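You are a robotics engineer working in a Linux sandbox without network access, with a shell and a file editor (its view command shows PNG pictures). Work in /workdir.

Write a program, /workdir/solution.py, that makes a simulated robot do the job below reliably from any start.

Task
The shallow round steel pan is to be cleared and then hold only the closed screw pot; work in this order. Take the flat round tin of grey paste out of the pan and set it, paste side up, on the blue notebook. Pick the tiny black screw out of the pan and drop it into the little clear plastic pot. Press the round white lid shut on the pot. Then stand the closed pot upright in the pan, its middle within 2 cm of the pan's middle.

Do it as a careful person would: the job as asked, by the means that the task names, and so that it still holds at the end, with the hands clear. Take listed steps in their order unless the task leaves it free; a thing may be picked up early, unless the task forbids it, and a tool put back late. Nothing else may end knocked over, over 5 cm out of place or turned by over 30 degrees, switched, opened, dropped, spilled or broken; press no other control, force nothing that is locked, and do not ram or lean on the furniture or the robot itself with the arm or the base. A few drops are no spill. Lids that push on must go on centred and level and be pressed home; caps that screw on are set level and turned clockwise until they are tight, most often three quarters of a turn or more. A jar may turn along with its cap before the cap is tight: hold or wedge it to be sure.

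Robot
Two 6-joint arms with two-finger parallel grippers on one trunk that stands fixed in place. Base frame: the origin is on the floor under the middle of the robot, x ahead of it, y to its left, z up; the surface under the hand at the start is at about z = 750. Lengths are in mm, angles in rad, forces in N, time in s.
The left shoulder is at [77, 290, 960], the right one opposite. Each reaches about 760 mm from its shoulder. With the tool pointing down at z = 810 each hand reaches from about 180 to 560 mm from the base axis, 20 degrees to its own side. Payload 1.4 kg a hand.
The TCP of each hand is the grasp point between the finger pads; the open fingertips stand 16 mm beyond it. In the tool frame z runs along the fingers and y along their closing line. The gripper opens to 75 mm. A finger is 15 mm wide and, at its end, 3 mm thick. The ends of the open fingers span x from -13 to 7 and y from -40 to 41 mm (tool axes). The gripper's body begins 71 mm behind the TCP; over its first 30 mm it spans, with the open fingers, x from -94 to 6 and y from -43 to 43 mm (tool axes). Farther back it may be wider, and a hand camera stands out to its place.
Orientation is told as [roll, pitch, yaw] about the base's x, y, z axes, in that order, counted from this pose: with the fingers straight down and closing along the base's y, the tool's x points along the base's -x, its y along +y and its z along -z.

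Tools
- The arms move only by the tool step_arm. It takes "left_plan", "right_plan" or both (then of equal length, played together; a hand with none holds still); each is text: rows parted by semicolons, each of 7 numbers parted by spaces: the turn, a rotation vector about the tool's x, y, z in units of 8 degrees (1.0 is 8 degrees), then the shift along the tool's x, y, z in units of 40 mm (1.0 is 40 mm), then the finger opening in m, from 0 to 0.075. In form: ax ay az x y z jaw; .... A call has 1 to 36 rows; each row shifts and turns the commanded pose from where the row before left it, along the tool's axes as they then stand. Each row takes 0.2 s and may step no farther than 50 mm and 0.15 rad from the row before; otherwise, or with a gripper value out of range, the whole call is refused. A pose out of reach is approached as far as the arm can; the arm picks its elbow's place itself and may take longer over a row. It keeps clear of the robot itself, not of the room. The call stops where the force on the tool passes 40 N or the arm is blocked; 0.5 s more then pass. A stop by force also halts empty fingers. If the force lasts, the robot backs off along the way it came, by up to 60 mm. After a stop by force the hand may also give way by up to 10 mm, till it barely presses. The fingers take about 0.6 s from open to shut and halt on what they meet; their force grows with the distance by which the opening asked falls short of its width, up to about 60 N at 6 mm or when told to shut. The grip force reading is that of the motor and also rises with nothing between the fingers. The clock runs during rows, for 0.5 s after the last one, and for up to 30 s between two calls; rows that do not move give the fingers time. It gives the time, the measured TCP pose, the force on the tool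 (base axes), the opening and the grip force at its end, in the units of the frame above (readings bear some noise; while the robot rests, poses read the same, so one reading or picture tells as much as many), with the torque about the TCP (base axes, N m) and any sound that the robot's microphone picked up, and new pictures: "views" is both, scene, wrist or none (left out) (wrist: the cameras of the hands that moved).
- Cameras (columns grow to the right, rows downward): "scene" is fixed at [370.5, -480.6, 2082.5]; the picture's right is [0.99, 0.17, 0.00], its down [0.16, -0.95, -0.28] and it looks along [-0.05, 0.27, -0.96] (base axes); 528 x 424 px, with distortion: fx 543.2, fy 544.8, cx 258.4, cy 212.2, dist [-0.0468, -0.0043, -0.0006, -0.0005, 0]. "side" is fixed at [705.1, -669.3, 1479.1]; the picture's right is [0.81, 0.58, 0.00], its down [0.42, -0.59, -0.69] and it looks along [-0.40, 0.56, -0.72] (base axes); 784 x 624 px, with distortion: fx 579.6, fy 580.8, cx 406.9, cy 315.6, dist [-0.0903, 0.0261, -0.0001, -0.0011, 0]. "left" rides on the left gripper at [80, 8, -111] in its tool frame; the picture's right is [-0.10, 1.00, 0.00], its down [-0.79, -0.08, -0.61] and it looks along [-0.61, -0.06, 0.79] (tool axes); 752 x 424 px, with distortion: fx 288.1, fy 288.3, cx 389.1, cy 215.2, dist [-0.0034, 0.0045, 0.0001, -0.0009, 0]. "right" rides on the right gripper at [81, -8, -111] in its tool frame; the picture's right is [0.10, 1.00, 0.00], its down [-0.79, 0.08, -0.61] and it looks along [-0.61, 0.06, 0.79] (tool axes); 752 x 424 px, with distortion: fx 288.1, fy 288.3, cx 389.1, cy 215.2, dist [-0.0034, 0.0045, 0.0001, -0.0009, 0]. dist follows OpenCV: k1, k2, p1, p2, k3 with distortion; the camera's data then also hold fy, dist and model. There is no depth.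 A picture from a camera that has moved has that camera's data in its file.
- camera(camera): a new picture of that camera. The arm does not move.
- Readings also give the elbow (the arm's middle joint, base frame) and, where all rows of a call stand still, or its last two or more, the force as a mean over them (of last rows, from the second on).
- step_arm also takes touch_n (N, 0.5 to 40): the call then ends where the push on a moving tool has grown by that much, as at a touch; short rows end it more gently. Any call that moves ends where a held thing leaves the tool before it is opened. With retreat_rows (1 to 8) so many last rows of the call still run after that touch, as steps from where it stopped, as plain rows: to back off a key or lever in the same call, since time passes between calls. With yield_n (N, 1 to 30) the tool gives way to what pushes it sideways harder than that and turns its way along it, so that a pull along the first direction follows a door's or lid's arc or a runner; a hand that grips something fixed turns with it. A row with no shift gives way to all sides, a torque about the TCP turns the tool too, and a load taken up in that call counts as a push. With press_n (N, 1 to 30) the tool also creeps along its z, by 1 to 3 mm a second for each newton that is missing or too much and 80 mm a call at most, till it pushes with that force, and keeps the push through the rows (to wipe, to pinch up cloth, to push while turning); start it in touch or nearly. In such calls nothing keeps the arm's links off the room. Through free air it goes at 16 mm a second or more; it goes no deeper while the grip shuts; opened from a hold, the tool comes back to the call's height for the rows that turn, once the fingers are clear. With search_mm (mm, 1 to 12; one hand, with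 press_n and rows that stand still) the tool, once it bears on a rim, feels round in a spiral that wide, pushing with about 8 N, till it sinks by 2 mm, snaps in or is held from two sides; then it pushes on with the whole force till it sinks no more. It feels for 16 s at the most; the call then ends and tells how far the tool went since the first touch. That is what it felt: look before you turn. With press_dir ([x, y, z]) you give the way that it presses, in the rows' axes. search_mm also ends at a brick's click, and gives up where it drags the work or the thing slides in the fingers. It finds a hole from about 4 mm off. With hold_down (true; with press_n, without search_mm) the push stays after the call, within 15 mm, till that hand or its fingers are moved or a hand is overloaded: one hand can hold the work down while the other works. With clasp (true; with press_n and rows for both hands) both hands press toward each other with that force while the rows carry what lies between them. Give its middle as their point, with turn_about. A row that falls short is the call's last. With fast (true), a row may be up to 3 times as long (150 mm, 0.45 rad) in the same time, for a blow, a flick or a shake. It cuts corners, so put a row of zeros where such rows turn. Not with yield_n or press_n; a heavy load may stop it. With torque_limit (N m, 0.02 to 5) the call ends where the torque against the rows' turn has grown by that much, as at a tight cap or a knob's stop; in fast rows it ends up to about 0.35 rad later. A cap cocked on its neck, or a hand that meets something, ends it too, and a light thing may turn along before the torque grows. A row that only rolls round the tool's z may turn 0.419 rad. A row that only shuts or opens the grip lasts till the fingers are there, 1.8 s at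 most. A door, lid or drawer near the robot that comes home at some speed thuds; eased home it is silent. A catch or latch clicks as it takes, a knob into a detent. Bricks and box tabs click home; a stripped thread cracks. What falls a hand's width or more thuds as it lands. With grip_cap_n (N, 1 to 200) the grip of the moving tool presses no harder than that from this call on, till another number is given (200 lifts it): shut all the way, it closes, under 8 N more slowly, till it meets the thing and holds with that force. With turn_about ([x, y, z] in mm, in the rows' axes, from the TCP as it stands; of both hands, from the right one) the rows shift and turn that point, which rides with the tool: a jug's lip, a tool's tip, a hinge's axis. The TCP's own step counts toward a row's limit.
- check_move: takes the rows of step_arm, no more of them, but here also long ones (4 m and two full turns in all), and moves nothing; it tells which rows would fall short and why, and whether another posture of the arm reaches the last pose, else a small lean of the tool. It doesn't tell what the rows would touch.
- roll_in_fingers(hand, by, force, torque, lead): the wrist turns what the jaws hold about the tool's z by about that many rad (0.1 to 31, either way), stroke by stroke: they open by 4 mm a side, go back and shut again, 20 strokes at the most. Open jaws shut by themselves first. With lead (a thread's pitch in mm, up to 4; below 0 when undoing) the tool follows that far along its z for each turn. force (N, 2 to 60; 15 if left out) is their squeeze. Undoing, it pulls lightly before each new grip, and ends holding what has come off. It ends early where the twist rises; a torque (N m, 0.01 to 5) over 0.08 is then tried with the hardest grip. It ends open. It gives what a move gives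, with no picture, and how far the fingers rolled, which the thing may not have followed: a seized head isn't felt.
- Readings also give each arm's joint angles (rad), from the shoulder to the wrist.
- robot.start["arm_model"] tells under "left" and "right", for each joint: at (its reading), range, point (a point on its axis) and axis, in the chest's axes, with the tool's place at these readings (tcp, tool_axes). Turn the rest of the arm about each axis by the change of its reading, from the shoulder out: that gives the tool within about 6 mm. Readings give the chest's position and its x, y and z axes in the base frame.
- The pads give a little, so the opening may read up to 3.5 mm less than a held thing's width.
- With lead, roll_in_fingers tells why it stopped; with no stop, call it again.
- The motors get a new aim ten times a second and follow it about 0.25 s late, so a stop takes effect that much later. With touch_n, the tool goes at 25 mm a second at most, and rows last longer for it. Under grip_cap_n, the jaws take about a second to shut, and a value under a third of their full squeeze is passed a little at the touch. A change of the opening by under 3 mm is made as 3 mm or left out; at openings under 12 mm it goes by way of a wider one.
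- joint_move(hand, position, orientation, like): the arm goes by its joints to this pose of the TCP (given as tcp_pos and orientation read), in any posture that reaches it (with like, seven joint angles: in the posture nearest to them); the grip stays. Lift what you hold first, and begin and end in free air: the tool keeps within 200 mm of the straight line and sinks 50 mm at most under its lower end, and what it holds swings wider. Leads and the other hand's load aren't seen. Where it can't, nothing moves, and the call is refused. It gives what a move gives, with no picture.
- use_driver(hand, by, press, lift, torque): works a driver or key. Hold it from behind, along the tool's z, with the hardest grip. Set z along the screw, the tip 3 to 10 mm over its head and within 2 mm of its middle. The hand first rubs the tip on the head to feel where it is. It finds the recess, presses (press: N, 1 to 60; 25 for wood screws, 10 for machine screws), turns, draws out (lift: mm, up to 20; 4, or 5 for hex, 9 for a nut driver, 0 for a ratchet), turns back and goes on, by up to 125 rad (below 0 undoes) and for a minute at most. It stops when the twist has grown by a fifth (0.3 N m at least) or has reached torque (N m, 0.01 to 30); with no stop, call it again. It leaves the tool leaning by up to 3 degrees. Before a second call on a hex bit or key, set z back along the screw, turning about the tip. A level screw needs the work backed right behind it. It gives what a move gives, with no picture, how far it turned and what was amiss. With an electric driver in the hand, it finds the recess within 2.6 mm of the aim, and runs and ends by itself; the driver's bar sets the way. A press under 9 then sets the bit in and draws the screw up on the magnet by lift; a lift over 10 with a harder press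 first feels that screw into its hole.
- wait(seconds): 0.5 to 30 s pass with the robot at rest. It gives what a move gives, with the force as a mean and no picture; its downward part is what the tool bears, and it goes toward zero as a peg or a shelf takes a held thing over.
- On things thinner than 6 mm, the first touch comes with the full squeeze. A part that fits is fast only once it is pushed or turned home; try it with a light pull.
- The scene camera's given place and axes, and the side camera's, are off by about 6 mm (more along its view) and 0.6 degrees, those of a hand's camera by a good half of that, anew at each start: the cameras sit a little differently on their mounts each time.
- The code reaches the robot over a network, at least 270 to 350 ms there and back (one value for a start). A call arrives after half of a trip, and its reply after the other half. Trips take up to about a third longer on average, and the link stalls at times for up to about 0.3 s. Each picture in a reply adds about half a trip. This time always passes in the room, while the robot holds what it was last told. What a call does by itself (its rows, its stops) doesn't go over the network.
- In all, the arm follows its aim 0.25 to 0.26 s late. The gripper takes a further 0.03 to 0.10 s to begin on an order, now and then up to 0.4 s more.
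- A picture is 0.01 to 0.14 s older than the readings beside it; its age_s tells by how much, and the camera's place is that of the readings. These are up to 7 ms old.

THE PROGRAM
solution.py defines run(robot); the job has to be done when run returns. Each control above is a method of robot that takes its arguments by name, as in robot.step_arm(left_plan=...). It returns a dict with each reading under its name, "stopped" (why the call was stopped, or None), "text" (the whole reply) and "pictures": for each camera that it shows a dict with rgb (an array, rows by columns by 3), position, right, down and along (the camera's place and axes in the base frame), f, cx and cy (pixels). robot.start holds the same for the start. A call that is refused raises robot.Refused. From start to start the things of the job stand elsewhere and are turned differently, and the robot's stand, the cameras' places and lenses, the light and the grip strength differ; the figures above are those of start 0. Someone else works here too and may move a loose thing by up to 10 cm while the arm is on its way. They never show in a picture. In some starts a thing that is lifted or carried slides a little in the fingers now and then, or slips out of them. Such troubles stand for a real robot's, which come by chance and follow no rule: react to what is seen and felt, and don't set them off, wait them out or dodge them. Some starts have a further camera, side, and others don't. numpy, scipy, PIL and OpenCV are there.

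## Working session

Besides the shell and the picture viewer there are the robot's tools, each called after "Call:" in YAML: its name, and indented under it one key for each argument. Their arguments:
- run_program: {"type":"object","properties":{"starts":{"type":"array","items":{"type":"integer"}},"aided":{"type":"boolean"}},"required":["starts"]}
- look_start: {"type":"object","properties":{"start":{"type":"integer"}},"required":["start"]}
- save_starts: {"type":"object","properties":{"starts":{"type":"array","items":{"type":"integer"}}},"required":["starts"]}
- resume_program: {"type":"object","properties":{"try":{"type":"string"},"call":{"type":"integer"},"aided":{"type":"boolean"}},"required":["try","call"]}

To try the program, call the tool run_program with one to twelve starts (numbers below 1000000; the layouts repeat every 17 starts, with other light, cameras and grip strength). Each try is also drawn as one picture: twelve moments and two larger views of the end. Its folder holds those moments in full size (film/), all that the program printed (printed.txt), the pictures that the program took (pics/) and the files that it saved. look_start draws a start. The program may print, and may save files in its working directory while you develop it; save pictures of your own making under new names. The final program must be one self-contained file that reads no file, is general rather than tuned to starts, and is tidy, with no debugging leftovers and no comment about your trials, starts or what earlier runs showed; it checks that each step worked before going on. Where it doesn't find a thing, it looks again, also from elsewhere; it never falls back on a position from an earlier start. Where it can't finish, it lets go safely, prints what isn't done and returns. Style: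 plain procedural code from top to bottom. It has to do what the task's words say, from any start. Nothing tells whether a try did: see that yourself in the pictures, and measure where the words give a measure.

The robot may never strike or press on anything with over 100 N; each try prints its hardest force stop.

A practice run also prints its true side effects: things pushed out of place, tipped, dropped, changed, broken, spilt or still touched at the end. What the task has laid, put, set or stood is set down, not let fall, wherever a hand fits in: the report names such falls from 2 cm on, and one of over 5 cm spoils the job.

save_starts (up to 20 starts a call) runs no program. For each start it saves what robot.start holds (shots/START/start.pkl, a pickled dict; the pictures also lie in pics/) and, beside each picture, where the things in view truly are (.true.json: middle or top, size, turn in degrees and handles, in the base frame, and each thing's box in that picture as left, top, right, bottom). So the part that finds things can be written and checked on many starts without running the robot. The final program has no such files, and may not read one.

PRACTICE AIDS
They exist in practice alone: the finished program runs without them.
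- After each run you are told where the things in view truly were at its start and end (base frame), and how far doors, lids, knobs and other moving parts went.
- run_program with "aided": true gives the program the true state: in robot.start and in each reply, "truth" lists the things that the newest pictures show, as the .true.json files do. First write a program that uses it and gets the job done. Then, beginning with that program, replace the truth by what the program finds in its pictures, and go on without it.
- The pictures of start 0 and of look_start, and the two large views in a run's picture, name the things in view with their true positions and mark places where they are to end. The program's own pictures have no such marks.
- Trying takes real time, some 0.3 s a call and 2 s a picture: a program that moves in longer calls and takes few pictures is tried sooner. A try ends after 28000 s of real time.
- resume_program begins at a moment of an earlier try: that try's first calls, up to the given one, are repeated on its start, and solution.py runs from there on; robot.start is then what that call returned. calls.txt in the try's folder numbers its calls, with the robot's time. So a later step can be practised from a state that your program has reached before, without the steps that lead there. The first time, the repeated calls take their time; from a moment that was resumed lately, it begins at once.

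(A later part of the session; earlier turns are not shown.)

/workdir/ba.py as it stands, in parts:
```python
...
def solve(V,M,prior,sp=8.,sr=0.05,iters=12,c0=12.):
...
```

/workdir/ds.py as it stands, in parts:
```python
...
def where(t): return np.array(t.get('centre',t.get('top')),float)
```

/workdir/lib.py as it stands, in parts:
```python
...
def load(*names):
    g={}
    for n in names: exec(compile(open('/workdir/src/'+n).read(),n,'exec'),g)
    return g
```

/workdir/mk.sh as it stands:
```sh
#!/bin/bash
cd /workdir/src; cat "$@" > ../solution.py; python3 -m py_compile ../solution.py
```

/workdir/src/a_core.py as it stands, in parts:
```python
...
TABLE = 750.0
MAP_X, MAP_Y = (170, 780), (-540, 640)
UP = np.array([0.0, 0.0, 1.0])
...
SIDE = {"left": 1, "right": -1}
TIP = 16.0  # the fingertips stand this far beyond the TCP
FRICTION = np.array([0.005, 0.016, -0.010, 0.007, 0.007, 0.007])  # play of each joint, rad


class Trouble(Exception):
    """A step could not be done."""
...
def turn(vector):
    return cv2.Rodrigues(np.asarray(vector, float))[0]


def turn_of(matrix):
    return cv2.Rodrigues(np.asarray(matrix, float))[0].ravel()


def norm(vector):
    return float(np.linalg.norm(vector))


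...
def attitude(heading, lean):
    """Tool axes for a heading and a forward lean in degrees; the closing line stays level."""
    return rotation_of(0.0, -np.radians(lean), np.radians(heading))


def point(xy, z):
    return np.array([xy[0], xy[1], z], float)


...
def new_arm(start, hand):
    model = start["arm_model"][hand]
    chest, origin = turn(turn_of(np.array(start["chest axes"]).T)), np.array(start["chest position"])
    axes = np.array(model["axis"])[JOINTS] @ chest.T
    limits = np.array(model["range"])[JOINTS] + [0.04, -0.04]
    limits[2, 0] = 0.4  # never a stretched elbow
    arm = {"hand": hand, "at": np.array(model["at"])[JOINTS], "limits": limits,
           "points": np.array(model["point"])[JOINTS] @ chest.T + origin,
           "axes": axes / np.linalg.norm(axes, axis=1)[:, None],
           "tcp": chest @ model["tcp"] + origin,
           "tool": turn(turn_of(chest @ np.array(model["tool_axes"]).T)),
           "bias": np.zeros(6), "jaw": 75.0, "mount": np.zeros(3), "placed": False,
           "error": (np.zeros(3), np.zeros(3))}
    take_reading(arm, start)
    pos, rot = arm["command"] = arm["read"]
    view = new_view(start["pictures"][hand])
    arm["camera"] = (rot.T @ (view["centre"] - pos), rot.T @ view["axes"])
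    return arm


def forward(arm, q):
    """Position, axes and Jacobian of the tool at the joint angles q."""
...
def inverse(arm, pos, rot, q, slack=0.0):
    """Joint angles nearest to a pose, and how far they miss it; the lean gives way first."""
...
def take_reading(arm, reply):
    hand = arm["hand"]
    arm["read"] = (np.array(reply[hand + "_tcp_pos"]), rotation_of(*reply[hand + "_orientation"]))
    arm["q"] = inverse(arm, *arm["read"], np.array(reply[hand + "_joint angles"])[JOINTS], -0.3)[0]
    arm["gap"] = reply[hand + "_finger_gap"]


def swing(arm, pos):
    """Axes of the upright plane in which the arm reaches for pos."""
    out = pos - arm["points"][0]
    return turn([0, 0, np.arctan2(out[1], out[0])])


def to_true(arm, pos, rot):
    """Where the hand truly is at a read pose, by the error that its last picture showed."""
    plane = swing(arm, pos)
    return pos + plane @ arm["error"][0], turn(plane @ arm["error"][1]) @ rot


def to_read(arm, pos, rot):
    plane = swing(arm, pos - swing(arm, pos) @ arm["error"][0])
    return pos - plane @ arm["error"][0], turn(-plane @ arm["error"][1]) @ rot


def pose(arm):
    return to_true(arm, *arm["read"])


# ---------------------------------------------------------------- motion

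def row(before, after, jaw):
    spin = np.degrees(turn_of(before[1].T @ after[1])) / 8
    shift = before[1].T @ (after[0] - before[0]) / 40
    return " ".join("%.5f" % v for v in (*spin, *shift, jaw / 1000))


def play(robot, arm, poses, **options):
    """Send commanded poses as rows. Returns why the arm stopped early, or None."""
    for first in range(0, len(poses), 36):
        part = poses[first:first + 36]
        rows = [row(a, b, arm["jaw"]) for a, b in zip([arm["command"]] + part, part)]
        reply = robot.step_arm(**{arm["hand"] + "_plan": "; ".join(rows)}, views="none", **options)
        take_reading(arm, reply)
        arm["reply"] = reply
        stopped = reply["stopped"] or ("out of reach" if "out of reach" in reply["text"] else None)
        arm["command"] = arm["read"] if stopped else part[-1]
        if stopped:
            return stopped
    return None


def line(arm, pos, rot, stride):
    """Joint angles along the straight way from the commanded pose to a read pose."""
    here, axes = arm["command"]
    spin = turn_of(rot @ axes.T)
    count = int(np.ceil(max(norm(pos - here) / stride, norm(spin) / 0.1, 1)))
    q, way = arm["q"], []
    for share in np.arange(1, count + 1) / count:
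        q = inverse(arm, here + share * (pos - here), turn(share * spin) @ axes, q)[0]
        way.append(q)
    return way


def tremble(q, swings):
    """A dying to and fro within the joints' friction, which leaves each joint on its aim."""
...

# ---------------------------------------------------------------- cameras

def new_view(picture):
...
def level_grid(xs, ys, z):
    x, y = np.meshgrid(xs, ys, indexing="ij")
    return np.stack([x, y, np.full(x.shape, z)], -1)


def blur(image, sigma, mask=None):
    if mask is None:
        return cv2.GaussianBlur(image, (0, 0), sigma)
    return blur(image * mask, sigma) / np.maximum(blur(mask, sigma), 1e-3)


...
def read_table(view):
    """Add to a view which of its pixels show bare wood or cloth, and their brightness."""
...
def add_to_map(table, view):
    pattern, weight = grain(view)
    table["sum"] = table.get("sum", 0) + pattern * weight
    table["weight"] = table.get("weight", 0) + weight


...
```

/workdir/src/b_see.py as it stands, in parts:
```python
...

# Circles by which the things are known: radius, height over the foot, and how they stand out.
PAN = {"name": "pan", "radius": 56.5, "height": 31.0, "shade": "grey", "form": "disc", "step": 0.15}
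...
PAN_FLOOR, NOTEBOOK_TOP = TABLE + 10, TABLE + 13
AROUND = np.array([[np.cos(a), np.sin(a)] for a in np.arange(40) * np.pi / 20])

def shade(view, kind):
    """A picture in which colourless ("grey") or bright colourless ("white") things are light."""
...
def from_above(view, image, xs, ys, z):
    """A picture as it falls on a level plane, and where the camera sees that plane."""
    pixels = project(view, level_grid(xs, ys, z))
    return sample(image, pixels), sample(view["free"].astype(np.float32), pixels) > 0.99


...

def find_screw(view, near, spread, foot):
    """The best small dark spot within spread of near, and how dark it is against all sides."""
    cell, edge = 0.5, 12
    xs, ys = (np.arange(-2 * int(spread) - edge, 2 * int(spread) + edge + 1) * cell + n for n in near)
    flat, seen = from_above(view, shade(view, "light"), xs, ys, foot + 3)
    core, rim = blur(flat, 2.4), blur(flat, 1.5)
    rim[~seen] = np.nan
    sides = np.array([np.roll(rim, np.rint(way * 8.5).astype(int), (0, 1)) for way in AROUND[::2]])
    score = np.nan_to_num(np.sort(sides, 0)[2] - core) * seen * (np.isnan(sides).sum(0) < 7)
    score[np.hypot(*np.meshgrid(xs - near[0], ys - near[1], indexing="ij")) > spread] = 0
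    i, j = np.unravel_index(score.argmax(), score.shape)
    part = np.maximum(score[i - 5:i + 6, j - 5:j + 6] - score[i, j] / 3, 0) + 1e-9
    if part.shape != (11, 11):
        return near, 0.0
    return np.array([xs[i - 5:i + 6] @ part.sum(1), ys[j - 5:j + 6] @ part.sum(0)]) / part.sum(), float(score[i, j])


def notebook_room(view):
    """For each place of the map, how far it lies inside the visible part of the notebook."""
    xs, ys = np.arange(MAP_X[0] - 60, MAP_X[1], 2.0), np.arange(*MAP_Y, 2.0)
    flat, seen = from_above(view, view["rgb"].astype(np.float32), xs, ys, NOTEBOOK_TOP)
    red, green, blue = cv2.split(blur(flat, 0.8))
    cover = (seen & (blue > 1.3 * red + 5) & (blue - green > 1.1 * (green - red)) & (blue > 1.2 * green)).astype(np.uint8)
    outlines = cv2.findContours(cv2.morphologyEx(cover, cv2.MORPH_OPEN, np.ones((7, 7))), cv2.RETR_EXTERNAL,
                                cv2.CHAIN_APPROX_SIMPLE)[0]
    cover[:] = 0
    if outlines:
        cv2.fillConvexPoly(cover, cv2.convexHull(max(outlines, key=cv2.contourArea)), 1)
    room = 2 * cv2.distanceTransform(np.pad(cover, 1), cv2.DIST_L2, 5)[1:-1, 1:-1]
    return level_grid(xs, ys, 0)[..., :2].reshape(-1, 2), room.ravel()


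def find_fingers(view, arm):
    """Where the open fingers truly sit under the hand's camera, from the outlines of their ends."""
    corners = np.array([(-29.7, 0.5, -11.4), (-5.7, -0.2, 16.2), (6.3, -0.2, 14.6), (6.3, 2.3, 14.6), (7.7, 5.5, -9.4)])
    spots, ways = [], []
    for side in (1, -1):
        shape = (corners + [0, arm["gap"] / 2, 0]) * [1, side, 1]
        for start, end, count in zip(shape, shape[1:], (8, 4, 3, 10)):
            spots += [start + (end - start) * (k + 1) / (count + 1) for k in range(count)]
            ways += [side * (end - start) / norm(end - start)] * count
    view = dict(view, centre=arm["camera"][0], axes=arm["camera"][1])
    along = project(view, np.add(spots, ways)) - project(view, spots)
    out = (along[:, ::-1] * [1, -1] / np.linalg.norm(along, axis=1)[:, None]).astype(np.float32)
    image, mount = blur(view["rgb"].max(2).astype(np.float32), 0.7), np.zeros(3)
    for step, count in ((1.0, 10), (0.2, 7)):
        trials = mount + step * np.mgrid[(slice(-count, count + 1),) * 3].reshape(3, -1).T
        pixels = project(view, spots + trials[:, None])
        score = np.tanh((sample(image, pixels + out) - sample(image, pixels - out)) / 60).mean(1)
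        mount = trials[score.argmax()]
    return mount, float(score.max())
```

```bash
cd /workdir; python3 - <<'EOF'
import pickle
start,log,views=pickle.load(open('runs/009_start24/log.pkl','rb'))
for i in (53,54):
    n,k,r=log[i]; print(n,{a:(b if a not in('text','pictures','truth') else '..') for a,b in r.items() if not a.startswith(('right','chest'))})
print(log[54][2]['text'])
EOF
cat runs/009_start24/calls.txt | tail -12 | cut -c1-200; ls -la --time-style=full-iso runs/008_start24 | head
```

```text
step_arm {'stopped': None, 'text': '..', 'time_s': 104.7, 'left_tcp_pos': [440.7, 241.5, 787.3], 'left_orientation': [-0.007, -0.077, -0.239], 'left_contact_force': [-5.7, 1.5, 14.7], 'left_mean force': [-4.2, 0.59, 14.73], 'left_moment': [0.01, 0.24, -0.01], 'left_finger_gap': 12.2, 'left_finger_force': 0.1, 'left_joint angles': [0.155, 0.717, 0.0, 1.628, 0.719, 1.557, -0.082], 'left_elbow': [251.0, 270.0, 1159.2], "left joints allow a turn about the tool's z of": [1.92, -2.094], 'heard': 'snap', 'truth': '..', 'pictures': '..'}
camera {'stopped': None, 'text': '..', 'taken': '', 'truth': '..', 'pictures': '..'}
taken
48 94.4 s step_arm
49 94.8 s camera
50 97.5 s step_arm
51 97.8 s camera
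52 101.1 s step_arm
53 101.4 s camera
54 104.7 s step_arm
55 105.0 s camera
56 108.3 s step_arm
57 108.6 s camera
58 111.9 s step_arm
59 112.2 s camera
total 38880
drwxr-xr-x  4 agent agent     4096 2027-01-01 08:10:32.775374393 +0000 .
drwxr-xr-x 20 agent agent     4096 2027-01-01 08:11:35.575377042 +0000 ..
-rw-r--r--  1 agent agent     1388 1970-01-01 00:00:00.000000000 +0000 calls.txt
drwxr-xr-x  2 agent agent     4096 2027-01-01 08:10:32.751374392 +0000 film
-rw-r--r--  1 agent agent  1245276 1970-01-01 00:00:00.000000000 +0000 film.png
-rw-r--r--  1 agent agent 38497528 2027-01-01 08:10:12.419373535 +0000 log.pkl
drwxr-xr-x  2 agent agent     4096 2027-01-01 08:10:11.920873065 +0000 pics
-rw-r--r--  1 agent agent     5029 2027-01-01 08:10:12.403373534 +0000 printed.txt
-rw-r--r--  1 agent agent    32772 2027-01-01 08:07:14.002480368 +0000 solution.py
```

```bash
cd /workdir; df -h . | tail -1; cp -r src src_v0; python3 - <<'EOF'
s=open('src/a_core.py').read()
a=s.index('def pose(arm):'); b=s.index('# ---------------------------------------------------------------- cameras')
s=s[:a]+'''def pose(arm):
    return to_true(arm, *arm["read"])


def tip_offset(rot):
    """From the TCP to the middle between the fingertips, at the height of their lowest corner."""
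    return rot[:, 2] * TIP - UP * CORNER * abs(rot[2, 0])


def tips(arm):
    pos, rot = pose(arm)
    return pos + tip_offset(rot)


# ---------------------------------------------------------------- motion

def row(before, after, jaw):
    spin = np.degrees(turn_of(before[1].T @ after[1])) / 8
    shift = before[1].T @ (after[0] - before[0]) / 40
    return " ".join("%.5f" % v for v in (*spin, *shift, jaw / 1000))


def play(robot, arm, aims, **options):
    """Lead the arm through a list of joint aims."""
    steps = [arm["aim"]]
    for aim in aims:
        (here, axes, _), (pos, rot, _) = forward(arm, steps[-1]), forward(arm, aim)
        parts = 1 + int(max(norm(pos - here) / 44, norm(turn_of(rot @ axes.T)) / 0.13))
        steps += list(np.linspace(steps[-1], aim, parts + 1)[1:])
    for first in range(0, len(steps) - 1, 36):
        part = steps[first:first + 37]
        poses = [forward(arm, q)[:2] for q in part]
        rows = [row(before, after, arm["jaw"]) for before, after in zip(poses, poses[1:])]
        reply = robot.step_arm(**{arm["hand"] + "_plan": "; ".join(rows)}, views="none", **options)
        take_reading(arm, reply)
        stopped = reply["stopped"] or ("out of reach" if "out of reach" in reply["text"] else None)
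        arm["aim"] = part[-1]
        if stopped or "press_n" in options:
            arm["aim"], arm["adrift"] = arm["q"], True
        if stopped:
            raise Trouble("the %s arm stopped: %s" % (arm["hand"], stopped))


def way_to(arm, tip, rot, stride):
    """Joint angles along the straight way that takes the fingertips to a true place."""
    here, axes = arm["read"]
    pos, rot = to_read(arm, np.asarray(tip, float) - tip_offset(rot), rot)
    spin = turn_of(rot @ axes.T)
    count = int(np.ceil(max(norm(pos - here) / stride, norm(spin) / 0.08, 3)))
    way = [arm["q"]]
    for share in np.arange(1, count + 1) / count:
        way.append(inverse(arm, here + share * (pos - here), turn(share * spin) @ axes, way[-1])[0])
    return np.array(way)


def led(arm, way):
    """Aims for a way, in which each moving joint is led by as much as its friction holds it back."""
    leads = arm["bias"] + np.abs(FRICTION) * 0.8 * np.tanh(np.diff(way, axis=0) / 0.0005)
    take_up = np.linspace(arm["aim"], way[0] + leads[0], 4)[1:]
    return [*take_up, *(way[1:] + leads), way[-1] + leads[-1]]


def move(robot, arm, tip, rot, stride=25.0):
    """Take the fingertips straight to a place."""
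    play(robot, arm, led(arm, way_to(arm, tip, rot, stride)))


def move_exactly(robot, arm, tip, rot, stride=25.0):
    """Move, then let a dying to and fro shake off the friction; what is left over is sag."""
    way = way_to(arm, tip, rot, stride)
    middle = way[-1] + arm["bias"]
    shaking = [middle + FRICTION * (2 - k / 4) * (-1) ** k for k in range(8) for _ in range(2)]
    play(robot, arm, led(arm, way) + shaking + [middle])
    if arm["adrift"]:
        arm["aim"], arm["adrift"] = arm["q"] + arm["bias"], False
    else:
        arm["bias"] = np.clip(arm["bias"] + 0.6 * (way[-1] - arm["q"]), -0.05, 0.05)


def inch(robot, arm, tip, rot):
    """A short slow move; steps too small for the heavy joints are made up by the wrist."""
    way = way_to(arm, tip, rot, 3.0)
    need = way[-1] - way[0]
    _, axes, jacobian = forward(arm, arm["q"])
    lever = (jacobian[:3] + np.cross(jacobian[3:].T, axes[:, 2] * TIP).T)[:2]
    idle = np.abs(need) < LEAST_STEP
    need[3:5] += np.linalg.solve(lever[:, 3:5], lever[:, idle] @ need[idle])
    need[idle] = 0
    play(robot, arm, led(arm, np.linspace(way[0], way[0] + need, len(way))))


def grip(robot, arm, jaw, **options):
    arm["jaw"] = jaw
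    play(robot, arm, [arm["aim"]] * 4, **options)


'''+s[b:]
s=s.replace('''TIP = 16.0  # the fingertips stand this far beyond the TCP''','''TIP, CORNER = 17.0, 6.0  # the fingers end this far beyond the TCP, and this far to each side of it''')
s=s.replace('''  # play of each joint, rad
''','''  # play of each joint, rad
LEAST_STEP = np.array([0.005, 0.004, 0.014, 0.0, 0.0, 0.03])  # smaller steps are not worth trying
''')
s=s.replace('''"bias": np.zeros(6), "jaw": 75.0, "mount": np.zeros(3), "placed": False,
           "error": (np.zeros(3), np.zeros(3))}
    take_reading(arm, start)
    pos, rot = arm["command"] = arm["read"]
''','''"bias": np.zeros(6), "jaw": 75.0, "mount": np.zeros(3), "error": (np.zeros(3), np.zeros(3)),
           "placed": False, "ready": False, "adrift": False, "snapped": False, "load": None}
    take_reading(arm, start)
    (pos, rot), arm["aim"] = arm["read"], arm["q"]
''')
s=s.replace('''    arm["gap"] = reply[hand + "_finger_gap"]
''','''    arm["gap"] = reply[hand + "_finger_gap"]
    arm["snapped"] |= any(sound in str(reply.get("heard")) for sound in ("snap", "click"))
''')
open('src/a_core.py','w').write(s)

s=open('src/b_see.py').read()
a=s.index('# Circles by'); b=s.index('AROUND =')
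s=s[:a]+'''# A thing is known by one circle: its radius, its height over the foot and how it stands out.
PAN = dict(name="pan", radius=56.5, height=31.0, shade="grey", form="disc", step=0.15, sure=0.6)
TIN = dict(name="tin", radius=20.6, height=12.0, shade="light", form="rim", step=0.12, sure=0.42,
           width=42.0, squeeze=20, pinch=2.0)
POT = dict(name="pot", radius=16.1, height=15.3, shade="white", form="ring", step=0.12, sure=0.45)
LID = dict(name="lid", radius=18.5, height=7.2, shade="white", form="disc", step=0.3, sure=0.55,
           width=37.0, squeeze=15, pinch=0.5)
SHUT_POT = dict(LID, name="shut pot", height=23.7, pinch=11.0)
SCREW = dict(name="screw", height=4.0, width=5.0, squeeze=20)
PAN_FLOOR, NOTEBOOK_TOP, POT_MOUTH = TABLE + 10, TABLE + 13, 21.0
'''+s[b:]
a=s.index('def find_screw'); b=s.index('def notebook_room')
s=s[:a]+'''def dark_spots(view, xs, ys, z):
    """How much darker than all around it each place of a level plane is, for spots of a screw's size."""
    flat, seen = from_above(view, shade(view, "light"), xs, ys, z)
    rim = np.where(seen, blur(flat, 1.5), np.nan)
    sides = np.array([np.roll(rim, np.rint(way * 8.5).astype(int), (0, 1)) for way in AROUND[::2]])
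    return np.nan_to_num(np.sort(sides, 0)[2] - blur(flat, 2.4)) * seen * (np.isnan(sides).sum(0) < 7)


def find_spot(views, near, spread, foot):
    """The best dark spot within spread of near that two views agree on, and its strength."""
    xs, ys = (np.arange(-spread - 6, spread + 6.1, 0.5) + n for n in near)
    marks = [cv2.dilate(dark_spots(view, xs, ys, foot + 3), np.ones((3, 3))) for view in views]
    score = blur(np.sort(marks, 0)[-2], 1.0)
    inside = np.hypot(*np.meshgrid(xs - near[0], ys - near[1], indexing="ij")) < spread
    i, j = np.unravel_index(np.where(inside, score, -9).argmax(), score.shape)
    part = np.maximum(score[i - 5:i + 6, j - 5:j + 6] - score[i, j] / 3, 0) + 1e-9
    return np.array([xs[i - 5:i + 6] @ part.sum(1), ys[j - 5:j + 6] @ part.sum(0)]) / part.sum(), float(score[i, j])


'''+s[b:]
open('src/b_see.py','w').write(s)
EOF
cat > src/c_job.py <<'EOF'


def overhead(robot):
    return new_view(robot.camera(camera="scene")["pictures"]["scene"])


def ground(table, xy):
    """Height of what a thing stands on at this place."""
    if norm(xy - table["pan"]) < 50:
        return PAN_FLOOR
    return NOTEBOOK_TOP if cv2.pointPolygonTest(table["cover"], tuple(map(float, xy)), False) > 0 else TABLE


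def see(table, view, thing, spread):
    """Look for a thing within spread of its last place, on whatever it may stand; note where it is."""
    near = table[thing["name"]]
    if thing is PAN:
        feet = [TABLE]
    else:
        feet = [TABLE, PAN_FLOOR, NOTEBOOK_TOP] if np.max(spread) > 20 else [ground(table, near)]
    best = thing["sure"]
    for foot in feet:
        area = (table["pan"], 30) if foot == PAN_FLOOR and len(feet) > 1 else (near, spread)
        middle, radius, score = find_circle(view, thing, *area, foot)
        if score > best and abs(radius / thing["radius"] - 1) < 0.06 and (len(feet) == 1 or ground(table, middle) == foot):
            table[thing["name"]], best = middle, score
    return best > thing["sure"]


def see_notebook(table, view):
    """Note the notebook's outline and a place well inside it; one that is still good is kept."""
    outline, places, room = notebook_room(view)
    if room.max() < 45:
        return False
    table["cover"] = outline
    if "notebook" not in table or cv2.pointPolygonTest(outline, tuple(map(float, table["notebook"])), True) < 45:
        table["notebook"] = places[room > room.max() - 3].mean(0)
    return True


# ---------------------------------------------------------------- choosing how to reach

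def bearing(arm, xy):
    out = xy - arm["points"][0][:2]
    return np.degrees(np.arctan2(out[1], out[0]))


def lean_for(arm, xy, heading):
    """The least forward lean that reaches a place with the elbow well bent."""
    for lean in range(3, 35, 3):
        rot = attitude(heading, lean)
        tries = [inverse(arm, *to_read(arm, point(xy, z) - tip_offset(rot), rot), arm["at"], 0.06) for z in (755, 815)]
        if all(miss < 0.1 and q[2] > 0.6 for q, miss in tries):
            return lean
    return 36


def room_for_fingers(table, name, xy, heading, jaw):
    """How far the open fingers stay from the pan's wall and from the other things."""
    ends = np.array([(x, side * (jaw / 2 + 3), 0) for x in (-9, 7) for side in (1, -1)])
    ends = xy + (ends @ attitude(heading, 0).T)[:, :2]
    out = np.linalg.norm(ends - table["pan"], axis=1)
    room = 46 - out.max() if ground(table, xy) == PAN_FLOOR else out.min() - 62
    others = [other for other in ("tin", "pot", "lid") if other != name and norm(table[other] - xy) > 10]
    return min([room] + [np.linalg.norm(ends - table[other], axis=1).min() - 23 for other in others])


def stance(table, arm, name, xy, jaw, least_lean=0):
    """Heading and lean for work at a place: room for the fingers first, then an easy reach."""
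    options = []
    for heading in bearing(arm, xy) + np.array([0, 15, -15, 30, -30, 50, -50]):
        room, lean = room_for_fingers(table, name, xy, heading, jaw), lean_for(arm, xy, heading)
        options.append((0.2 * lean + 0.03 * abs(heading - bearing(arm, xy)) - min(room, 4), heading, max(lean, least_lean)))
        if room >= 4 and len(options) == 1:
            break
    return min(options)[1:]


def park(robot, arm):
    if not arm.get("parked"):
        rise(robot, arm, 850)
        move(robot, arm, [270, SIDE[arm["hand"]] * 430, 955], attitude(0, 0), 35)
        arm["parked"] = True


def make_ready(robot, table, arm):
    """Map the table in front of a hand and measure where its fingers sit under its camera."""
    side, mounts = SIDE[arm["hand"]], []
    arm["jaw"] = 75.0
    for x, y, z, lean in ((420, 160, 905, -8), (330, 150, 885, -12), (360, 260, 880, 0), (300, 60, 880, 0)):
        move(robot, arm, [x, side * y, z], attitude(-side * 15, lean))
        view = look(robot, table, arm)
        mount, score = find_fingers(view, arm)
        if score > 0.4:
            mounts.append(mount)
        if len(mounts) >= 2 and view["placed"]:
            arm["mount"], arm["ready"] = np.median(mounts, 0), True
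            return
    raise Trouble("the %s hand's camera does not find its bearings" % arm["hand"])


def choose_arm(robot, table, arms, *places):
    """The arm that reaches all the places more easily; the other one gets out of the way."""
    def effort(arm):
        return max(lean_for(arm, xy, bearing(arm, xy)) for xy in places) + (9 if arm["parked"] else 0)

    arm, other = sorted(arms, key=effort)
    park(robot, other)
    arm["parked"] = False
    if not arm["ready"]:
        make_ready(robot, table, arm)
    return arm


# ---------------------------------------------------------------- skills of one hand

def rise(robot, arm, z):
    for _ in range(3):
        if tips(arm)[2] < z - 3:
            move(robot, arm, point(tips(arm), z), pose(arm)[1], 6.0 if tips(arm)[2] < 785 else 20.0)


def travel_height(arm):
    """Height of the fingertips at which they, or what they hold, just clear the pan."""
    return LOOK_HEIGHT if arm["load"] is None else CARRY_HEIGHT + arm["load"]["above"]


def visit(robot, table, arm, xy, rot, z=None):
    """Go over a place and look from there."""
    z = travel_height(arm) if z is None else z
    if norm(xy - tips(arm)[:2]) > 15:
        rise(robot, arm, travel_height(arm))
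    move_exactly(robot, arm, point(xy, z), rot, 25.0 if arm["load"] is None else 14.0)
    check_load(arm)
    return look(robot, table, arm)


def lookouts(robot, table, arm, xy):
    """Hand pictures of the surroundings of a place, each from somewhere else."""
    for ahead, aside in ((-60, 0), (-50, 70), (-50, -70), (-130, 0), (30, 0)):
        spot = xy + (swing(arm, point(xy, 0)) @ [ahead, aside, 0])[:2]
        heading = bearing(arm, spot)
        lean = lean_for(arm, spot, heading) if arm["load"] is None else arm["load"]["lean"]
        if lean <= 33 and spot[0] > 220:
            yield visit(robot, table, arm, spot, attitude(heading, lean))


def find(robot, table, arm, view, sees, name):
    """Find a thing in this view, or else from above, or else from other places around."""
    if sees(view) or sees(overhead(robot)):
        return
    for view in lookouts(robot, table, arm, table[name]):
        if sees(view) or sees(overhead(robot)):
            return
    raise Trouble("the %s is not to be seen" % name)


def come_over(robot, table, arm, thing, plan):
    """Hover over a thing, following it if it has been moved. Returns the hand's attitude and view."""
    name = thing["name"]
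    for _ in range(5):
        before, rot = table[name], plan(table[name])
        view = visit(robot, table, arm, before, rot)
        if thing is not PAN:
            see(table, view, PAN, 12) or see(table, view, PAN, 130)
        find(robot, table, arm, view, lambda v: see(table, v, thing, 12) or see(table, v, thing, 130), name)
        if norm(table[name] - before) < 10 and norm(table[name] - tips(arm)[:2]) < 20 and view["placed"]:
            return rot, view
    raise Trouble("the hand does not get over the " + name)


def settle(robot, table, arm, tip, rot, within, within_height=2.5):
    """Inch the fingertips to a place till a picture shows them there."""
    for _ in range(7):
        inch(robot, arm, tip, rot)
        check_load(arm)
        view = look(robot, table, arm)
        miss = tips(arm) - tip
        if norm(miss[:2]) < within and abs(miss[2]) < within_height:
            return view
    raise Trouble("the hand does not come to rest where it should")


def touch_down(robot, table, arm, tip, rot, slack):
    """Lower the hand till it rests lightly at the height of tip, or at most slack above it."""
    for beyond in (3.0, 5.0, 8.0):
        inch(robot, arm, tip - beyond * UP, rot)
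        view = look(robot, table, arm)
        if tips(arm)[2] < tip[2] + slack:
            return view
    raise Trouble("something is in the way below the hand")


def check_load(arm):
    load = arm["load"]
    if load is not None and not 0.3 * load["thing"]["width"] < arm["gap"] < load["thing"]["width"] + 3:
        raise Trouble("the %s is not in the fingers" % load["thing"]["name"])


def close_on(robot, arm, thing, xy, foot, rot):
    """Grip a thing between the fingers, and note how it sits there."""
    arm["load"] = {"thing": thing, "from": (xy, foot, rot), "above": max(tips(arm)[2] - foot, 0.0),
                   "lean": np.degrees(np.arcsin(abs(rot[2, 0])))}
    grip(robot, arm, 0.0, grip_cap_n=thing["squeeze"])
    check_load(arm)


def take(robot, table, arm, thing, goal):
    """Pick up a round thing by its sides, leaning enough to set it down level at goal."""
    name, least_lean = thing["name"], lean_for(arm, goal, bearing(arm, goal))
    arm["jaw"] = thing["width"] + 13
    for _ in range(3):
        rot, _ = come_over(robot, table, arm, thing, lambda xy: attitude(*stance(table, arm, name, xy, arm["jaw"], least_lean)))
        foot = ground(table, table[name])
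        top = foot + thing["height"]
        if (see(table, visit(robot, table, arm, table[name], rot, top + 19), thing, 8)
                and see(table, settle(robot, table, arm, point(table[name], top + 5), rot, 2.0), thing, 8)):
            break
    else:
        raise Trouble("the %s does not stay in its place" % name)
    settle(robot, table, arm, point(table[name], foot + thing["pinch"]), rot, 2.5, 2.0)
    close_on(robot, arm, thing, table[name], foot, rot)
    see(table, look(robot, table, arm), thing, 6)
    arm["load"]["offset"] = pose(arm)[1].T @ (tips(arm) - point(table[name], foot))
    rise(robot, arm, travel_height(arm))
    check_load(arm)


def tips_for(arm, xy, foot):
    """Where the fingertips are when the held thing stands at a place."""
    return point(xy, foot) + pose(arm)[1] @ arm["load"]["offset"]


def release(robot, arm):
    load, arm["load"] = arm["load"], None
    grip(robot, arm, load["thing"]["width"] + 12)
    inch(robot, arm, tips(arm) + 12 * UP, pose(arm)[1])
    rise(robot, arm, CARRY_HEIGHT + 10)


def set_down(robot, table, arm, xy, foot, rot):
    settle(robot, table, arm, tips_for(arm, xy, foot + 9), rot, 4.0, 4.0)
    touch_down(robot, table, arm, tips_for(arm, xy, foot), rot, 2.0)
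    check_load(arm)
    table[arm["load"]["thing"]["name"]] = xy
    release(robot, arm)


def level_over(arm, xy):
    """The attitude that keeps the held thing level over a place."""
    return attitude(bearing(arm, xy), arm["load"]["lean"])


# ---------------------------------------------------------------- the four steps

def move_tin(robot, table, arms):
    arm = choose_arm(robot, table, arms, table["tin"], table["notebook"])
    take(robot, table, arm, TIN, table["notebook"])
    for _ in range(4):
        place, rot = table["notebook"], level_over(arm, table["notebook"])
        view = visit(robot, table, arm, place, rot)
        find(robot, table, arm, view, lambda v: see_notebook(table, v), "notebook")
        if norm(table["notebook"] - tips(arm)[:2]) < 20:
            break
    else:
        raise Trouble("the hand does not get over the notebook")
    set_down(robot, table, arm, table["notebook"], NOTEBOOK_TOP, rot)
    view = visit(robot, table, arm, table["tin"], rot)
    if not (see(table, view, TIN, 15) and see_notebook(table, view) and ground(table, table["tin"]) == NOTEBOOK_TOP):
        raise Trouble("the tin does not stand on the notebook")


def find_screw(robot, table, arm):
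    """Look from several places till two views agree on the screw: in the pan, in the pot or beside them."""
    views = []
    for view in lookouts(robot, table, arm, table["screw"]):
        views.append(view)
        see(table, view, PAN, 12) or see(table, view, PAN, 130)
        see(table, view, POT, 12)
        if len(views) < 2:
            continue
        areas = [(table["pan"], 43, PAN_FLOOR), (table["pot"], 12, TABLE + 2)]
        for near, spread, foot in areas + ([(table["screw"], 80, TABLE)] if len(views) > 2 else []):
            spot, strength = find_spot(views, near, spread, foot)
            if strength > 0.14 and abs(ground(table, spot) - foot) < 3:
                table["screw"] = spot
                return
    raise Trouble("the screw is not to be seen")


def pot_screw(robot, table, arms):
    arm = choose_arm(robot, table, arms, table["screw"], table["pot"])
    arm["jaw"] = 22.0
    find_screw(robot, table, arm)
    if norm(table["screw"] - table["pot"]) < 13:
        return
    screw, foot = table["screw"], ground(table, table["screw"])
    rot = attitude(*stance(table, arm, "screw", screw, arm["jaw"]))
    visit(robot, table, arm, screw, rot)
    visit(robot, table, arm, screw, rot, foot + 22)
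    settle(robot, table, arm, point(screw, foot + 7), rot, 1.5)
    touch_down(robot, table, arm, point(screw, foot), rot, 1.3)
    close_on(robot, arm, SCREW, screw, foot, rot)
    arm["load"]["offset"] = np.zeros(3)
    rot, view = come_over(robot, table, arm, POT, lambda xy: attitude(bearing(arm, xy), lean_for(arm, xy, bearing(arm, xy))))
    mouth = ground(table, table["pot"]) + POT_MOUTH
    if not see(table, settle(robot, table, arm, point(table["pot"], mouth + 4), rot, 2.5), POT, 4):
        raise Trouble("the pot is no longer under the screw")
    table["screw"] = table["pot"]
    release(robot, arm)
    find_screw(robot, table, arm)
    if norm(table["screw"] - table["pot"]) >= 13:
        raise Trouble("the screw fell beside the pot")


def lay_lid(robot, table, arm):
    """Set the held lid on the pot's mouth."""
    rot, view = come_over(robot, table, arm, POT, lambda xy: level_over(arm, xy))
    pot, mouth = table["pot"], ground(table, table["pot"]) + POT_MOUTH
    settle(robot, table, arm, tips_for(arm, pot, mouth + 11), rot, 2.0)
    settle(robot, table, arm, tips_for(arm, pot, mouth + 3), rot, 0.8, 1.8)
    touch_down(robot, table, arm, tips_for(arm, pot, mouth - 3.5), rot, 1.8)
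    table["lid"] = table["shut pot"] = pot
    release(robot, arm)


def press_lid(robot, table, arm):
    """Press on the lid's middle, harder and harder, till it snaps."""
    arm["jaw"] = 16.0
    rot, view = come_over(robot, table, arm, SHUT_POT, lambda xy: attitude(bearing(arm, xy), max(lean_for(arm, xy, bearing(arm, xy)), 6)))
    top = ground(table, table["shut pot"]) + SHUT_POT["height"] + 1
    see(table, visit(robot, table, arm, table["shut pot"], rot, top + 18), SHUT_POT, 4)
    spot = table["shut pot"] - (CORNER - 0.5) * rot[:2, 0]
    settle(robot, table, arm, point(spot, top + 4), rot, 1.0, 2.0)
    touch_down(robot, table, arm, point(spot, top), rot, 2.0)
    for force in (10, 17, 24, 30):
        if force == 10 or not arm["snapped"]:
            play(robot, arm, [arm["aim"]] * 10, press_n=force, press_dir=(arm["read"][1].T @ -UP).tolist())
    rise(robot, arm, CARRY_HEIGHT + 10)
    if not arm["snapped"]:
        raise Trouble("the lid does not snap shut")


def shut_pot(robot, table, arms):
    arm = choose_arm(robot, table, arms, table["lid"], table["pot"])
    take(robot, table, arm, LID, table["pot"])
    arm["snapped"] = False
    lay_lid(robot, table, arm)
    press_lid(robot, table, arm)


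def stand_pot(robot, table, arms):
    arm = choose_arm(robot, table, arms, table["shut pot"], table["pan"])
    take(robot, table, arm, SHUT_POT, table["pan"])
    rot, view = come_over(robot, table, arm, PAN, lambda xy: level_over(arm, xy))
    set_down(robot, table, arm, table["pan"], PAN_FLOOR, rot)
    view = visit(robot, table, arm, table["pan"], rot)
    if not (see(table, view, PAN, 12) and see(table, view, SHUT_POT, 15) and norm(table["shut pot"] - table["pan"]) < 14):
        raise Trouble("the pot does not stand in the middle of the pan")


def survey(robot, arms):
    """With the arms out of the way, find the things in the overhead picture."""
    for arm in arms:
        park(robot, arm)
    scene = overhead(robot)
    middle, spread = np.array([450.0, 60.0]), (190, 400)
    table = {"scene": scene, "scale": 1.0, "pan": middle, "pot": middle, "lid": middle}
    read_table(scene)
    add_to_map(table, scene)
    if not (see_notebook(table, scene) and all(see(table, scene, thing, spread) for thing in (PAN, POT, LID))):
        raise Trouble("not all things are to be seen")
    table["tin"] = table["screw"] = table["pan"]
    see(table, scene, TIN, 30)
    return table


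def run(robot):
    arms = [new_arm(robot.start, hand) for hand in SIDE]
    table = survey(robot, arms)
    for step in (move_tin, pot_screw, shut_pot, stand_pot):
        print("==", step.__name__)
        step(robot, table, arms)
    for arm in arms:
        park(robot, arm)
    print("done")
EOF
python3 - <<'EOF'
s=open('/workdir/src/b_see.py').read()
a=s.index('def notebook_room'); b=s.index('def find_fingers')
s=s[:a]+'''def notebook_room(view):
    """Outline of the notebook's visible part, the map's places and how far each lies inside it."""
    xs, ys = np.arange(MAP_X[0] - 60, MAP_X[1], 2.0), np.arange(*MAP_Y, 2.0)
    flat, seen = from_above(view, view["rgb"].astype(np.float32), xs, ys, NOTEBOOK_TOP)
    red, green, blue = cv2.split(blur(flat, 0.8))
    cover = seen & (blue > 1.3 * red + 5) & (blue > 1.2 * green) & (blue - green > 1.1 * (green - red))
    cover = cv2.morphologyEx(cover.astype(np.uint8), cv2.MORPH_OPEN, np.ones((7, 7)))
    patches = cv2.findContours(cover, cv2.RETR_EXTERNAL, cv2.CHAIN_APPROX_SIMPLE)[0]
    hull = cv2.convexHull(max(patches, key=cv2.contourArea))[:, 0] if patches else np.zeros((3, 2), np.int32)
    inside = cv2.fillConvexPoly(np.zeros_like(cover), hull, 1)
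    room = 2 * cv2.distanceTransform(np.pad(inside, 1), cv2.DIST_L2, 5)[1:-1, 1:-1]
    outline = np.c_[xs[hull[:, 1]], ys[hull[:, 0]]].astype(np.float32)
    return outline, level_grid(xs, ys, 0)[..., :2].reshape(-1, 2), room.ravel()


'''+s[b:]
s=s.replace('''POT_MOUTH = TABLE + 10, TABLE + 13, 21.0
''','''POT_MOUTH = TABLE + 10, TABLE + 13, 21.0
CARRY_HEIGHT, LOOK_HEIGHT = TABLE + 41, TABLE + 70
''')
open('/workdir/src/b_see.py','w').write(s)
EOF
cat > src/harness.py <<'EOF'


# ======== dev harness
import pickle as _pk, traceback as _tb, time as _tm, sys as _sys
_run = run
VIEWS = []; MOVES = []; TRUTH = {}
_SHORT = {'thermal paste tin': 'tin', 'screw pot': 'pot', 'screw pot lid': 'lid', 'cover screw': 'screw', 'steel parts dish': 'pan', 'notebook': 'book'}
_LOG = open('trace.txt', 'w')
def _say(*a):
    print(*a, file=_LOG, flush=True)
def _chain(n=2):
    f = _sys._getframe(n); names = []
    while f and f.f_code.co_name != 'run':
        if f.f_code.co_name not in ('<lambda>', '<genexpr>', 'look', 'f'): names.append(f.f_code.co_name)
        f = f.f_back
    return '/'.join(names[::-1][:4])
_look = look
def look(robot, table, arm, *a, **k):
    v = _look(robot, table, arm, *a, **k)
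    tag = _chain()
    VIEWS.append(dict(hand=arm['hand'], call=len(robot.log)-1, centre=v['centre'], axes=v['axes'], placed=v['placed'], agree=v.get('agree'), pose=pose(arm), read=arm['read'], gap=arm['gap'], mount=arm['mount'], tag=tag, load=arm['load'] and dict(arm['load']), places={n: table[n] for n in ('pan', 'tin', 'pot', 'lid', 'screw', 'shut pot', 'notebook', 'scale') if n in table}))
    ch = ''
    for t in robot.log[-1][2].get('truth', []):
        n = _SHORT.get(t['name'])
        if n and 'centre' in t and TRUTH.get(n) != (t['centre'], t['tilt']):
            TRUTH[n] = (t['centre'], t['tilt']); ch += ' %s%s/%d' % (n, [int(c) for c in t['centre']], t['tilt'])
    _say('%3d %s %-42s %s tips %s lean %.0f gap %.1f |%s' % (len(robot.log), arm['hand'][0], tag, v.get('agree') if v['placed'] else 'UNPLACED %s' % (v.get('agree'),), tips(arm), np.degrees(np.arccos(-pose(arm)[1][2, 2])), arm['gap'], ch))
    return v
_fc = find_circle
def find_circle(view, thing, near, spread, foot=TABLE):
    r = _fc(view, thing, near, spread, foot)
    if thing is not PAN or r[2] < 0.8: _say('        %s%s %s foot %d -> %s r%.2f s%.2f' % (thing['name'], ' (scene)' * (view['centre'][2] > 1200), np.max(spread), foot, r[0], r[1], r[2]))
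    return r
_fs = find_spot
def find_spot(views, near, spread, foot):
    r = _fs(views, near, spread, foot); _say('        spot n%d %s foot %d -> %s s%.2f' % (len(views), spread, foot, r[0], r[1])); return r
_play = play
def play(robot, arm, aims, **o):
    q0 = arm['q']
    try:
        _play(robot, arm, aims, **o)
    finally:
        MOVES.append(dict(hand=arm['hand'], tag=_chain(), call=len(robot.log), q0=q0, aims=np.array(aims), q=arm['q'], bias=arm['bias'], kind=_sys._getframe(1).f_code.co_name))
        if 'press_n' in o: _say('        press', o['press_n'], tips(arm), robot.log[-1][2][arm['hand'] + '_contact_force'])
class _Rec:
    def __init__(s, robot):
        s._r = robot; s.start = robot.start; s.Refused = robot.Refused; s.log = []
    def __getattr__(s, name):
        def f(**k):
            r = getattr(s._r, name)(**k)
            s.log.append((name, k, r))
            if r.get('stopped') or 'out of reach' in r['text'] or 'heard' in r['text']:
                m = '   [call %d t=%s] %s' % (len(s.log), r.get('time_s'), ' | '.join(l for l in r['text'].split('\n') if not l.startswith(('left_', 'right_', 'chest', 'time_s', 'left joints', 'right joints'))))
                print(m); _say(m)
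            return r
        return f
def run(robot):
    rec = _Rec(robot); t = _tm.process_time()
    np.set_printoptions(precision=1, suppress=True, linewidth=200)
    try:
        _run(rec)
    except Exception as e:
        print('EXC', repr(e), _tb.format_exc()[-300:] if not isinstance(e, Trouble) else ''); _say(_tb.format_exc())
    print('cpu', round(_tm.process_time() - t))
    _pk.dump((robot.start, rec.log, VIEWS), open('log.pkl', 'wb')); _pk.dump(MOVES, open('moves.pkl', 'wb'))
EOF
./mk.sh a_core.py b_see.py c_job.py harness.py
```

```text
/dev/vda        252G  2.1G   80G   3% /
```

Call:
run_program:
  starts: [24,5]
  aided: true

```text
start 24: the program ran to its end; ended at 7 s after 3 calls; force stops 0; side effects: none; picture: runs/010_start24/film.png
truly, at the start (base frame, mm): thermal paste tin middle [450.0, 53.0, 766.0], turned 90.0 degrees; notebook middle [333.0, -190.0, 756.0], turned -140.0 degrees; screw pot middle [442.0, 242.0, 761.0], turned -157.0 degrees; parts dish top [450.0, 70.0, 760.0], turned 90.0 degrees; screw pot lid middle [370.0, 190.0, 754.0], turned 90.0 degrees; steel parts dish middle [450.0, 70.0, 766.0], turned 90.0 degrees; paste spreader middle [610.0, -33.0, 754.0], turned 94.0 degrees; laptop charging plug middle [685.0, 289.0, 755.0], turned -180.0 degrees
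truly, at the end (base frame, mm): thermal paste tin middle [450.0, 53.0, 766.0], turned 90.0 degrees; notebook middle [333.0, -190.0, 756.0], turned -140.0 degrees; screw pot middle [442.0, 242.0, 761.0], turned -157.0 degrees; parts dish top [450.0, 70.0, 760.0], turned 90.0 degrees; screw pot lid middle [370.0, 190.0, 754.0], turned 90.0 degrees; cleaning cloth middle [615.0, -292.0, 751.0], its own corners [[695.0, -331.0, 751.0], [693.0, -331.0, 752.0], [535.0, -327.0, 752.0], [536.0, -328.0, 751.0]], 54% lying open
EXC TypeError("can't multiply sequence by non-int of type 'numpy.bool'") e'], ' (scene)' * (view['centre'][2] > 1200), np.max(spread), foot, r[0], r[1], r[2]))
                                                                                                          ~~~~~~~~~~~^~~~~~~~~~~~~~~~~~~~~~~~~~~~
TypeError: can't multiply sequence by non-int of type 'numpy.bool'

cpu 0

start 5: the program ran to its end; ended at 7 s after 3 calls; force stops 0; side effects: none; picture: runs/010_start5/film.png
truly, at the start (base frame, mm): thermal paste tin middle [500.0, 53.0, 766.0], turned 90.0 degrees; notebook middle [460.0, -205.0, 756.0], turned 78.0 degrees; screw pot middle [466.0, 297.0, 761.0], turned 84.0 degrees; parts dish top [500.0, 70.0, 760.0], turned 90.0 degrees; screw pot lid middle [420.0, 190.0, 754.0], turned 90.0 degrees; steel parts dish middle [500.0, 70.0, 766.0], turned 90.0 degrees
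truly, at the end (base frame, mm): thermal paste tin middle [500.0, 53.0, 766.0], turned 90.0 degrees; notebook middle [460.0, -205.0, 756.0], turned 78.0 degrees; screw pot middle [466.0, 297.0, 761.0], turned 84.0 degrees; parts dish top [500.0, 70.0, 760.0], turned 90.0 degrees; screw pot lid middle [420.0, 190.0, 754.0], turned 90.0 degrees
EXC TypeError("can't multiply sequence by non-int of type 'numpy.bool'") e'], ' (scene)' * (view['centre'][2] > 1200), np.max(spread), foot, r[0], r[1], r[2]))
                                                                                                          ~~~~~~~~~~~^~~~~~~~~~~~~~~~~~~~~~~~~~~~
TypeError: can't multiply sequence by non-int of type 'numpy.bool'

cpu 0
```

```bash
cd /workdir; sed -i "s/' (scene)' \* (view\['centre'\]\[2\] > 1200)/' (scene)' * int(view['centre'][2] > 1200)/" src/harness.py; ./mk.sh a_core.py b_see.py c_job.py harness.py
```

```text
(no output)
```

Call:
run_program:
  starts: [24,5]
  aided: true

```text
start 24: the program ran to its end; ended at 245 s after 96 calls; force stops 0; side effects: none; picture: runs/011_start24/film.png
truly, at the start (base frame, mm): thermal paste tin middle [450.0, 53.0, 766.0], turned 90.0 degrees; notebook middle [333.0, -190.0, 756.0], turned -140.0 degrees; screw pot middle [442.0, 242.0, 761.0], turned -157.0 degrees; parts dish top [450.0, 70.0, 760.0], turned 90.0 degrees; screw pot lid middle [370.0, 190.0, 754.0], turned 90.0 degrees; steel parts dish middle [450.0, 70.0, 766.0], turned 90.0 degrees; paste spreader middle [610.0, -33.0, 754.0], turned 94.0 degrees; laptop charging plug middle [685.0, 289.0, 755.0], turned -180.0 degrees
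truly, at the end (base frame, mm): thermal paste tin middle [333.0, -191.0, 769.0], turned 38.0 degrees; notebook middle [333.0, -190.0, 756.0], turned -140.0 degrees; cover screw middle [436.0, 245.0, 756.0], turned -54.0 degrees; screw pot middle [442.0, 242.0, 761.0], turned -157.0 degrees; parts dish top [450.0, 70.0, 761.0], turned 90.0 degrees; screw pot lid middle [370.0, 190.0, 754.0], turned 90.0 degrees; steel parts dish middle [450.0, 70.0, 766.0], turned 90.0 degrees; paste spreader middle [610.0, -33.0, 754.0], turned 94.0 degrees; laptop charging plug middle [685.0, 289.0, 755.0], turned -180.0 degrees; laptop bottom cover middle [778.0, 46.0, 756.0], turned 90.0 degrees; DVD drive middle [768.0, 35.0, 764.0], turned 94.0 degrees; charger lead middle [671.0, 498.0, 753.0]; cleaning cloth middle [615.0, -292.0, 751.0], its own corners [[695.0, -331.0, 751.0], [693.0, -331.0, 752.0], [535.0, -327.0, 752.0], [536.0, -328.0, 751.0]], 54% lying open
truly, parts that move: test button slides from 0 (shut) to 2 (open) mm: -0 at the start, -0 to -0 on the way, -0 at the end; erase button slides from 0 (shut) to 2 (open) mm: -0 at the start, -0 to -0 on the way, -0 at the end
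== move_tin
== pot_screw
== shut_pot
EXC Trouble('the hand does not come to rest where it should') 
cpu 18

start 5: the program ran to its end; ended at 323 s after 123 calls; force stops 0; side effects: screw pot/cap is still touched; picture: runs/011_start5/film.png
truly, at the start (base frame, mm): thermal paste tin middle [500.0, 53.0, 766.0], turned 90.0 degrees; notebook middle [460.0, -205.0, 756.0], turned 78.0 degrees; screw pot middle [466.0, 297.0, 761.0], turned 84.0 degrees; parts dish top [500.0, 70.0, 760.0], turned 90.0 degrees; screw pot lid middle [420.0, 190.0, 754.0], turned 90.0 degrees; steel parts dish middle [500.0, 70.0, 766.0], turned 90.0 degrees
truly, at the end (base frame, mm): thermal paste tin middle [460.0, -201.0, 769.0], turned 14.0 degrees; notebook middle [460.0, -205.0, 756.0], turned 78.0 degrees; screw pot middle [466.0, 297.0, 761.0], turned 84.0 degrees; parts dish top [500.0, 70.0, 761.0], turned 90.0 degrees; screw pot lid middle [406.0, 298.0, 795.0], turned 107.0 degrees; steel parts dish middle [500.0, 70.0, 766.0], turned 90.0 degrees; laptop charging plug middle [735.0, 289.0, 755.0], turned -180.0 degrees; charger lead middle [721.0, 498.0, 753.0]; paste spreader middle [660.0, -33.0, 754.0], turned 94.0 degrees; test button middle [690.0, 612.0, 785.0], slid to -0.0 (shut 0.0, open 2.0); erase button middle [714.0, 612.0, 785.0], slid to -0.0 (shut 0.0, open 2.0)
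truly, parts that move: test button slides from 0 (shut) to 2 (open) mm: -0 at the start, -0 to -0 on the way, -0 at the end; erase button slides from 0 (shut) to 2 (open) mm: -0 at the start, -0 to -0 on the way, -0 at the end
== move_tin
== pot_screw
== shut_pot
EXC Trouble('the hand does not get over the pot') 
cpu 23
```

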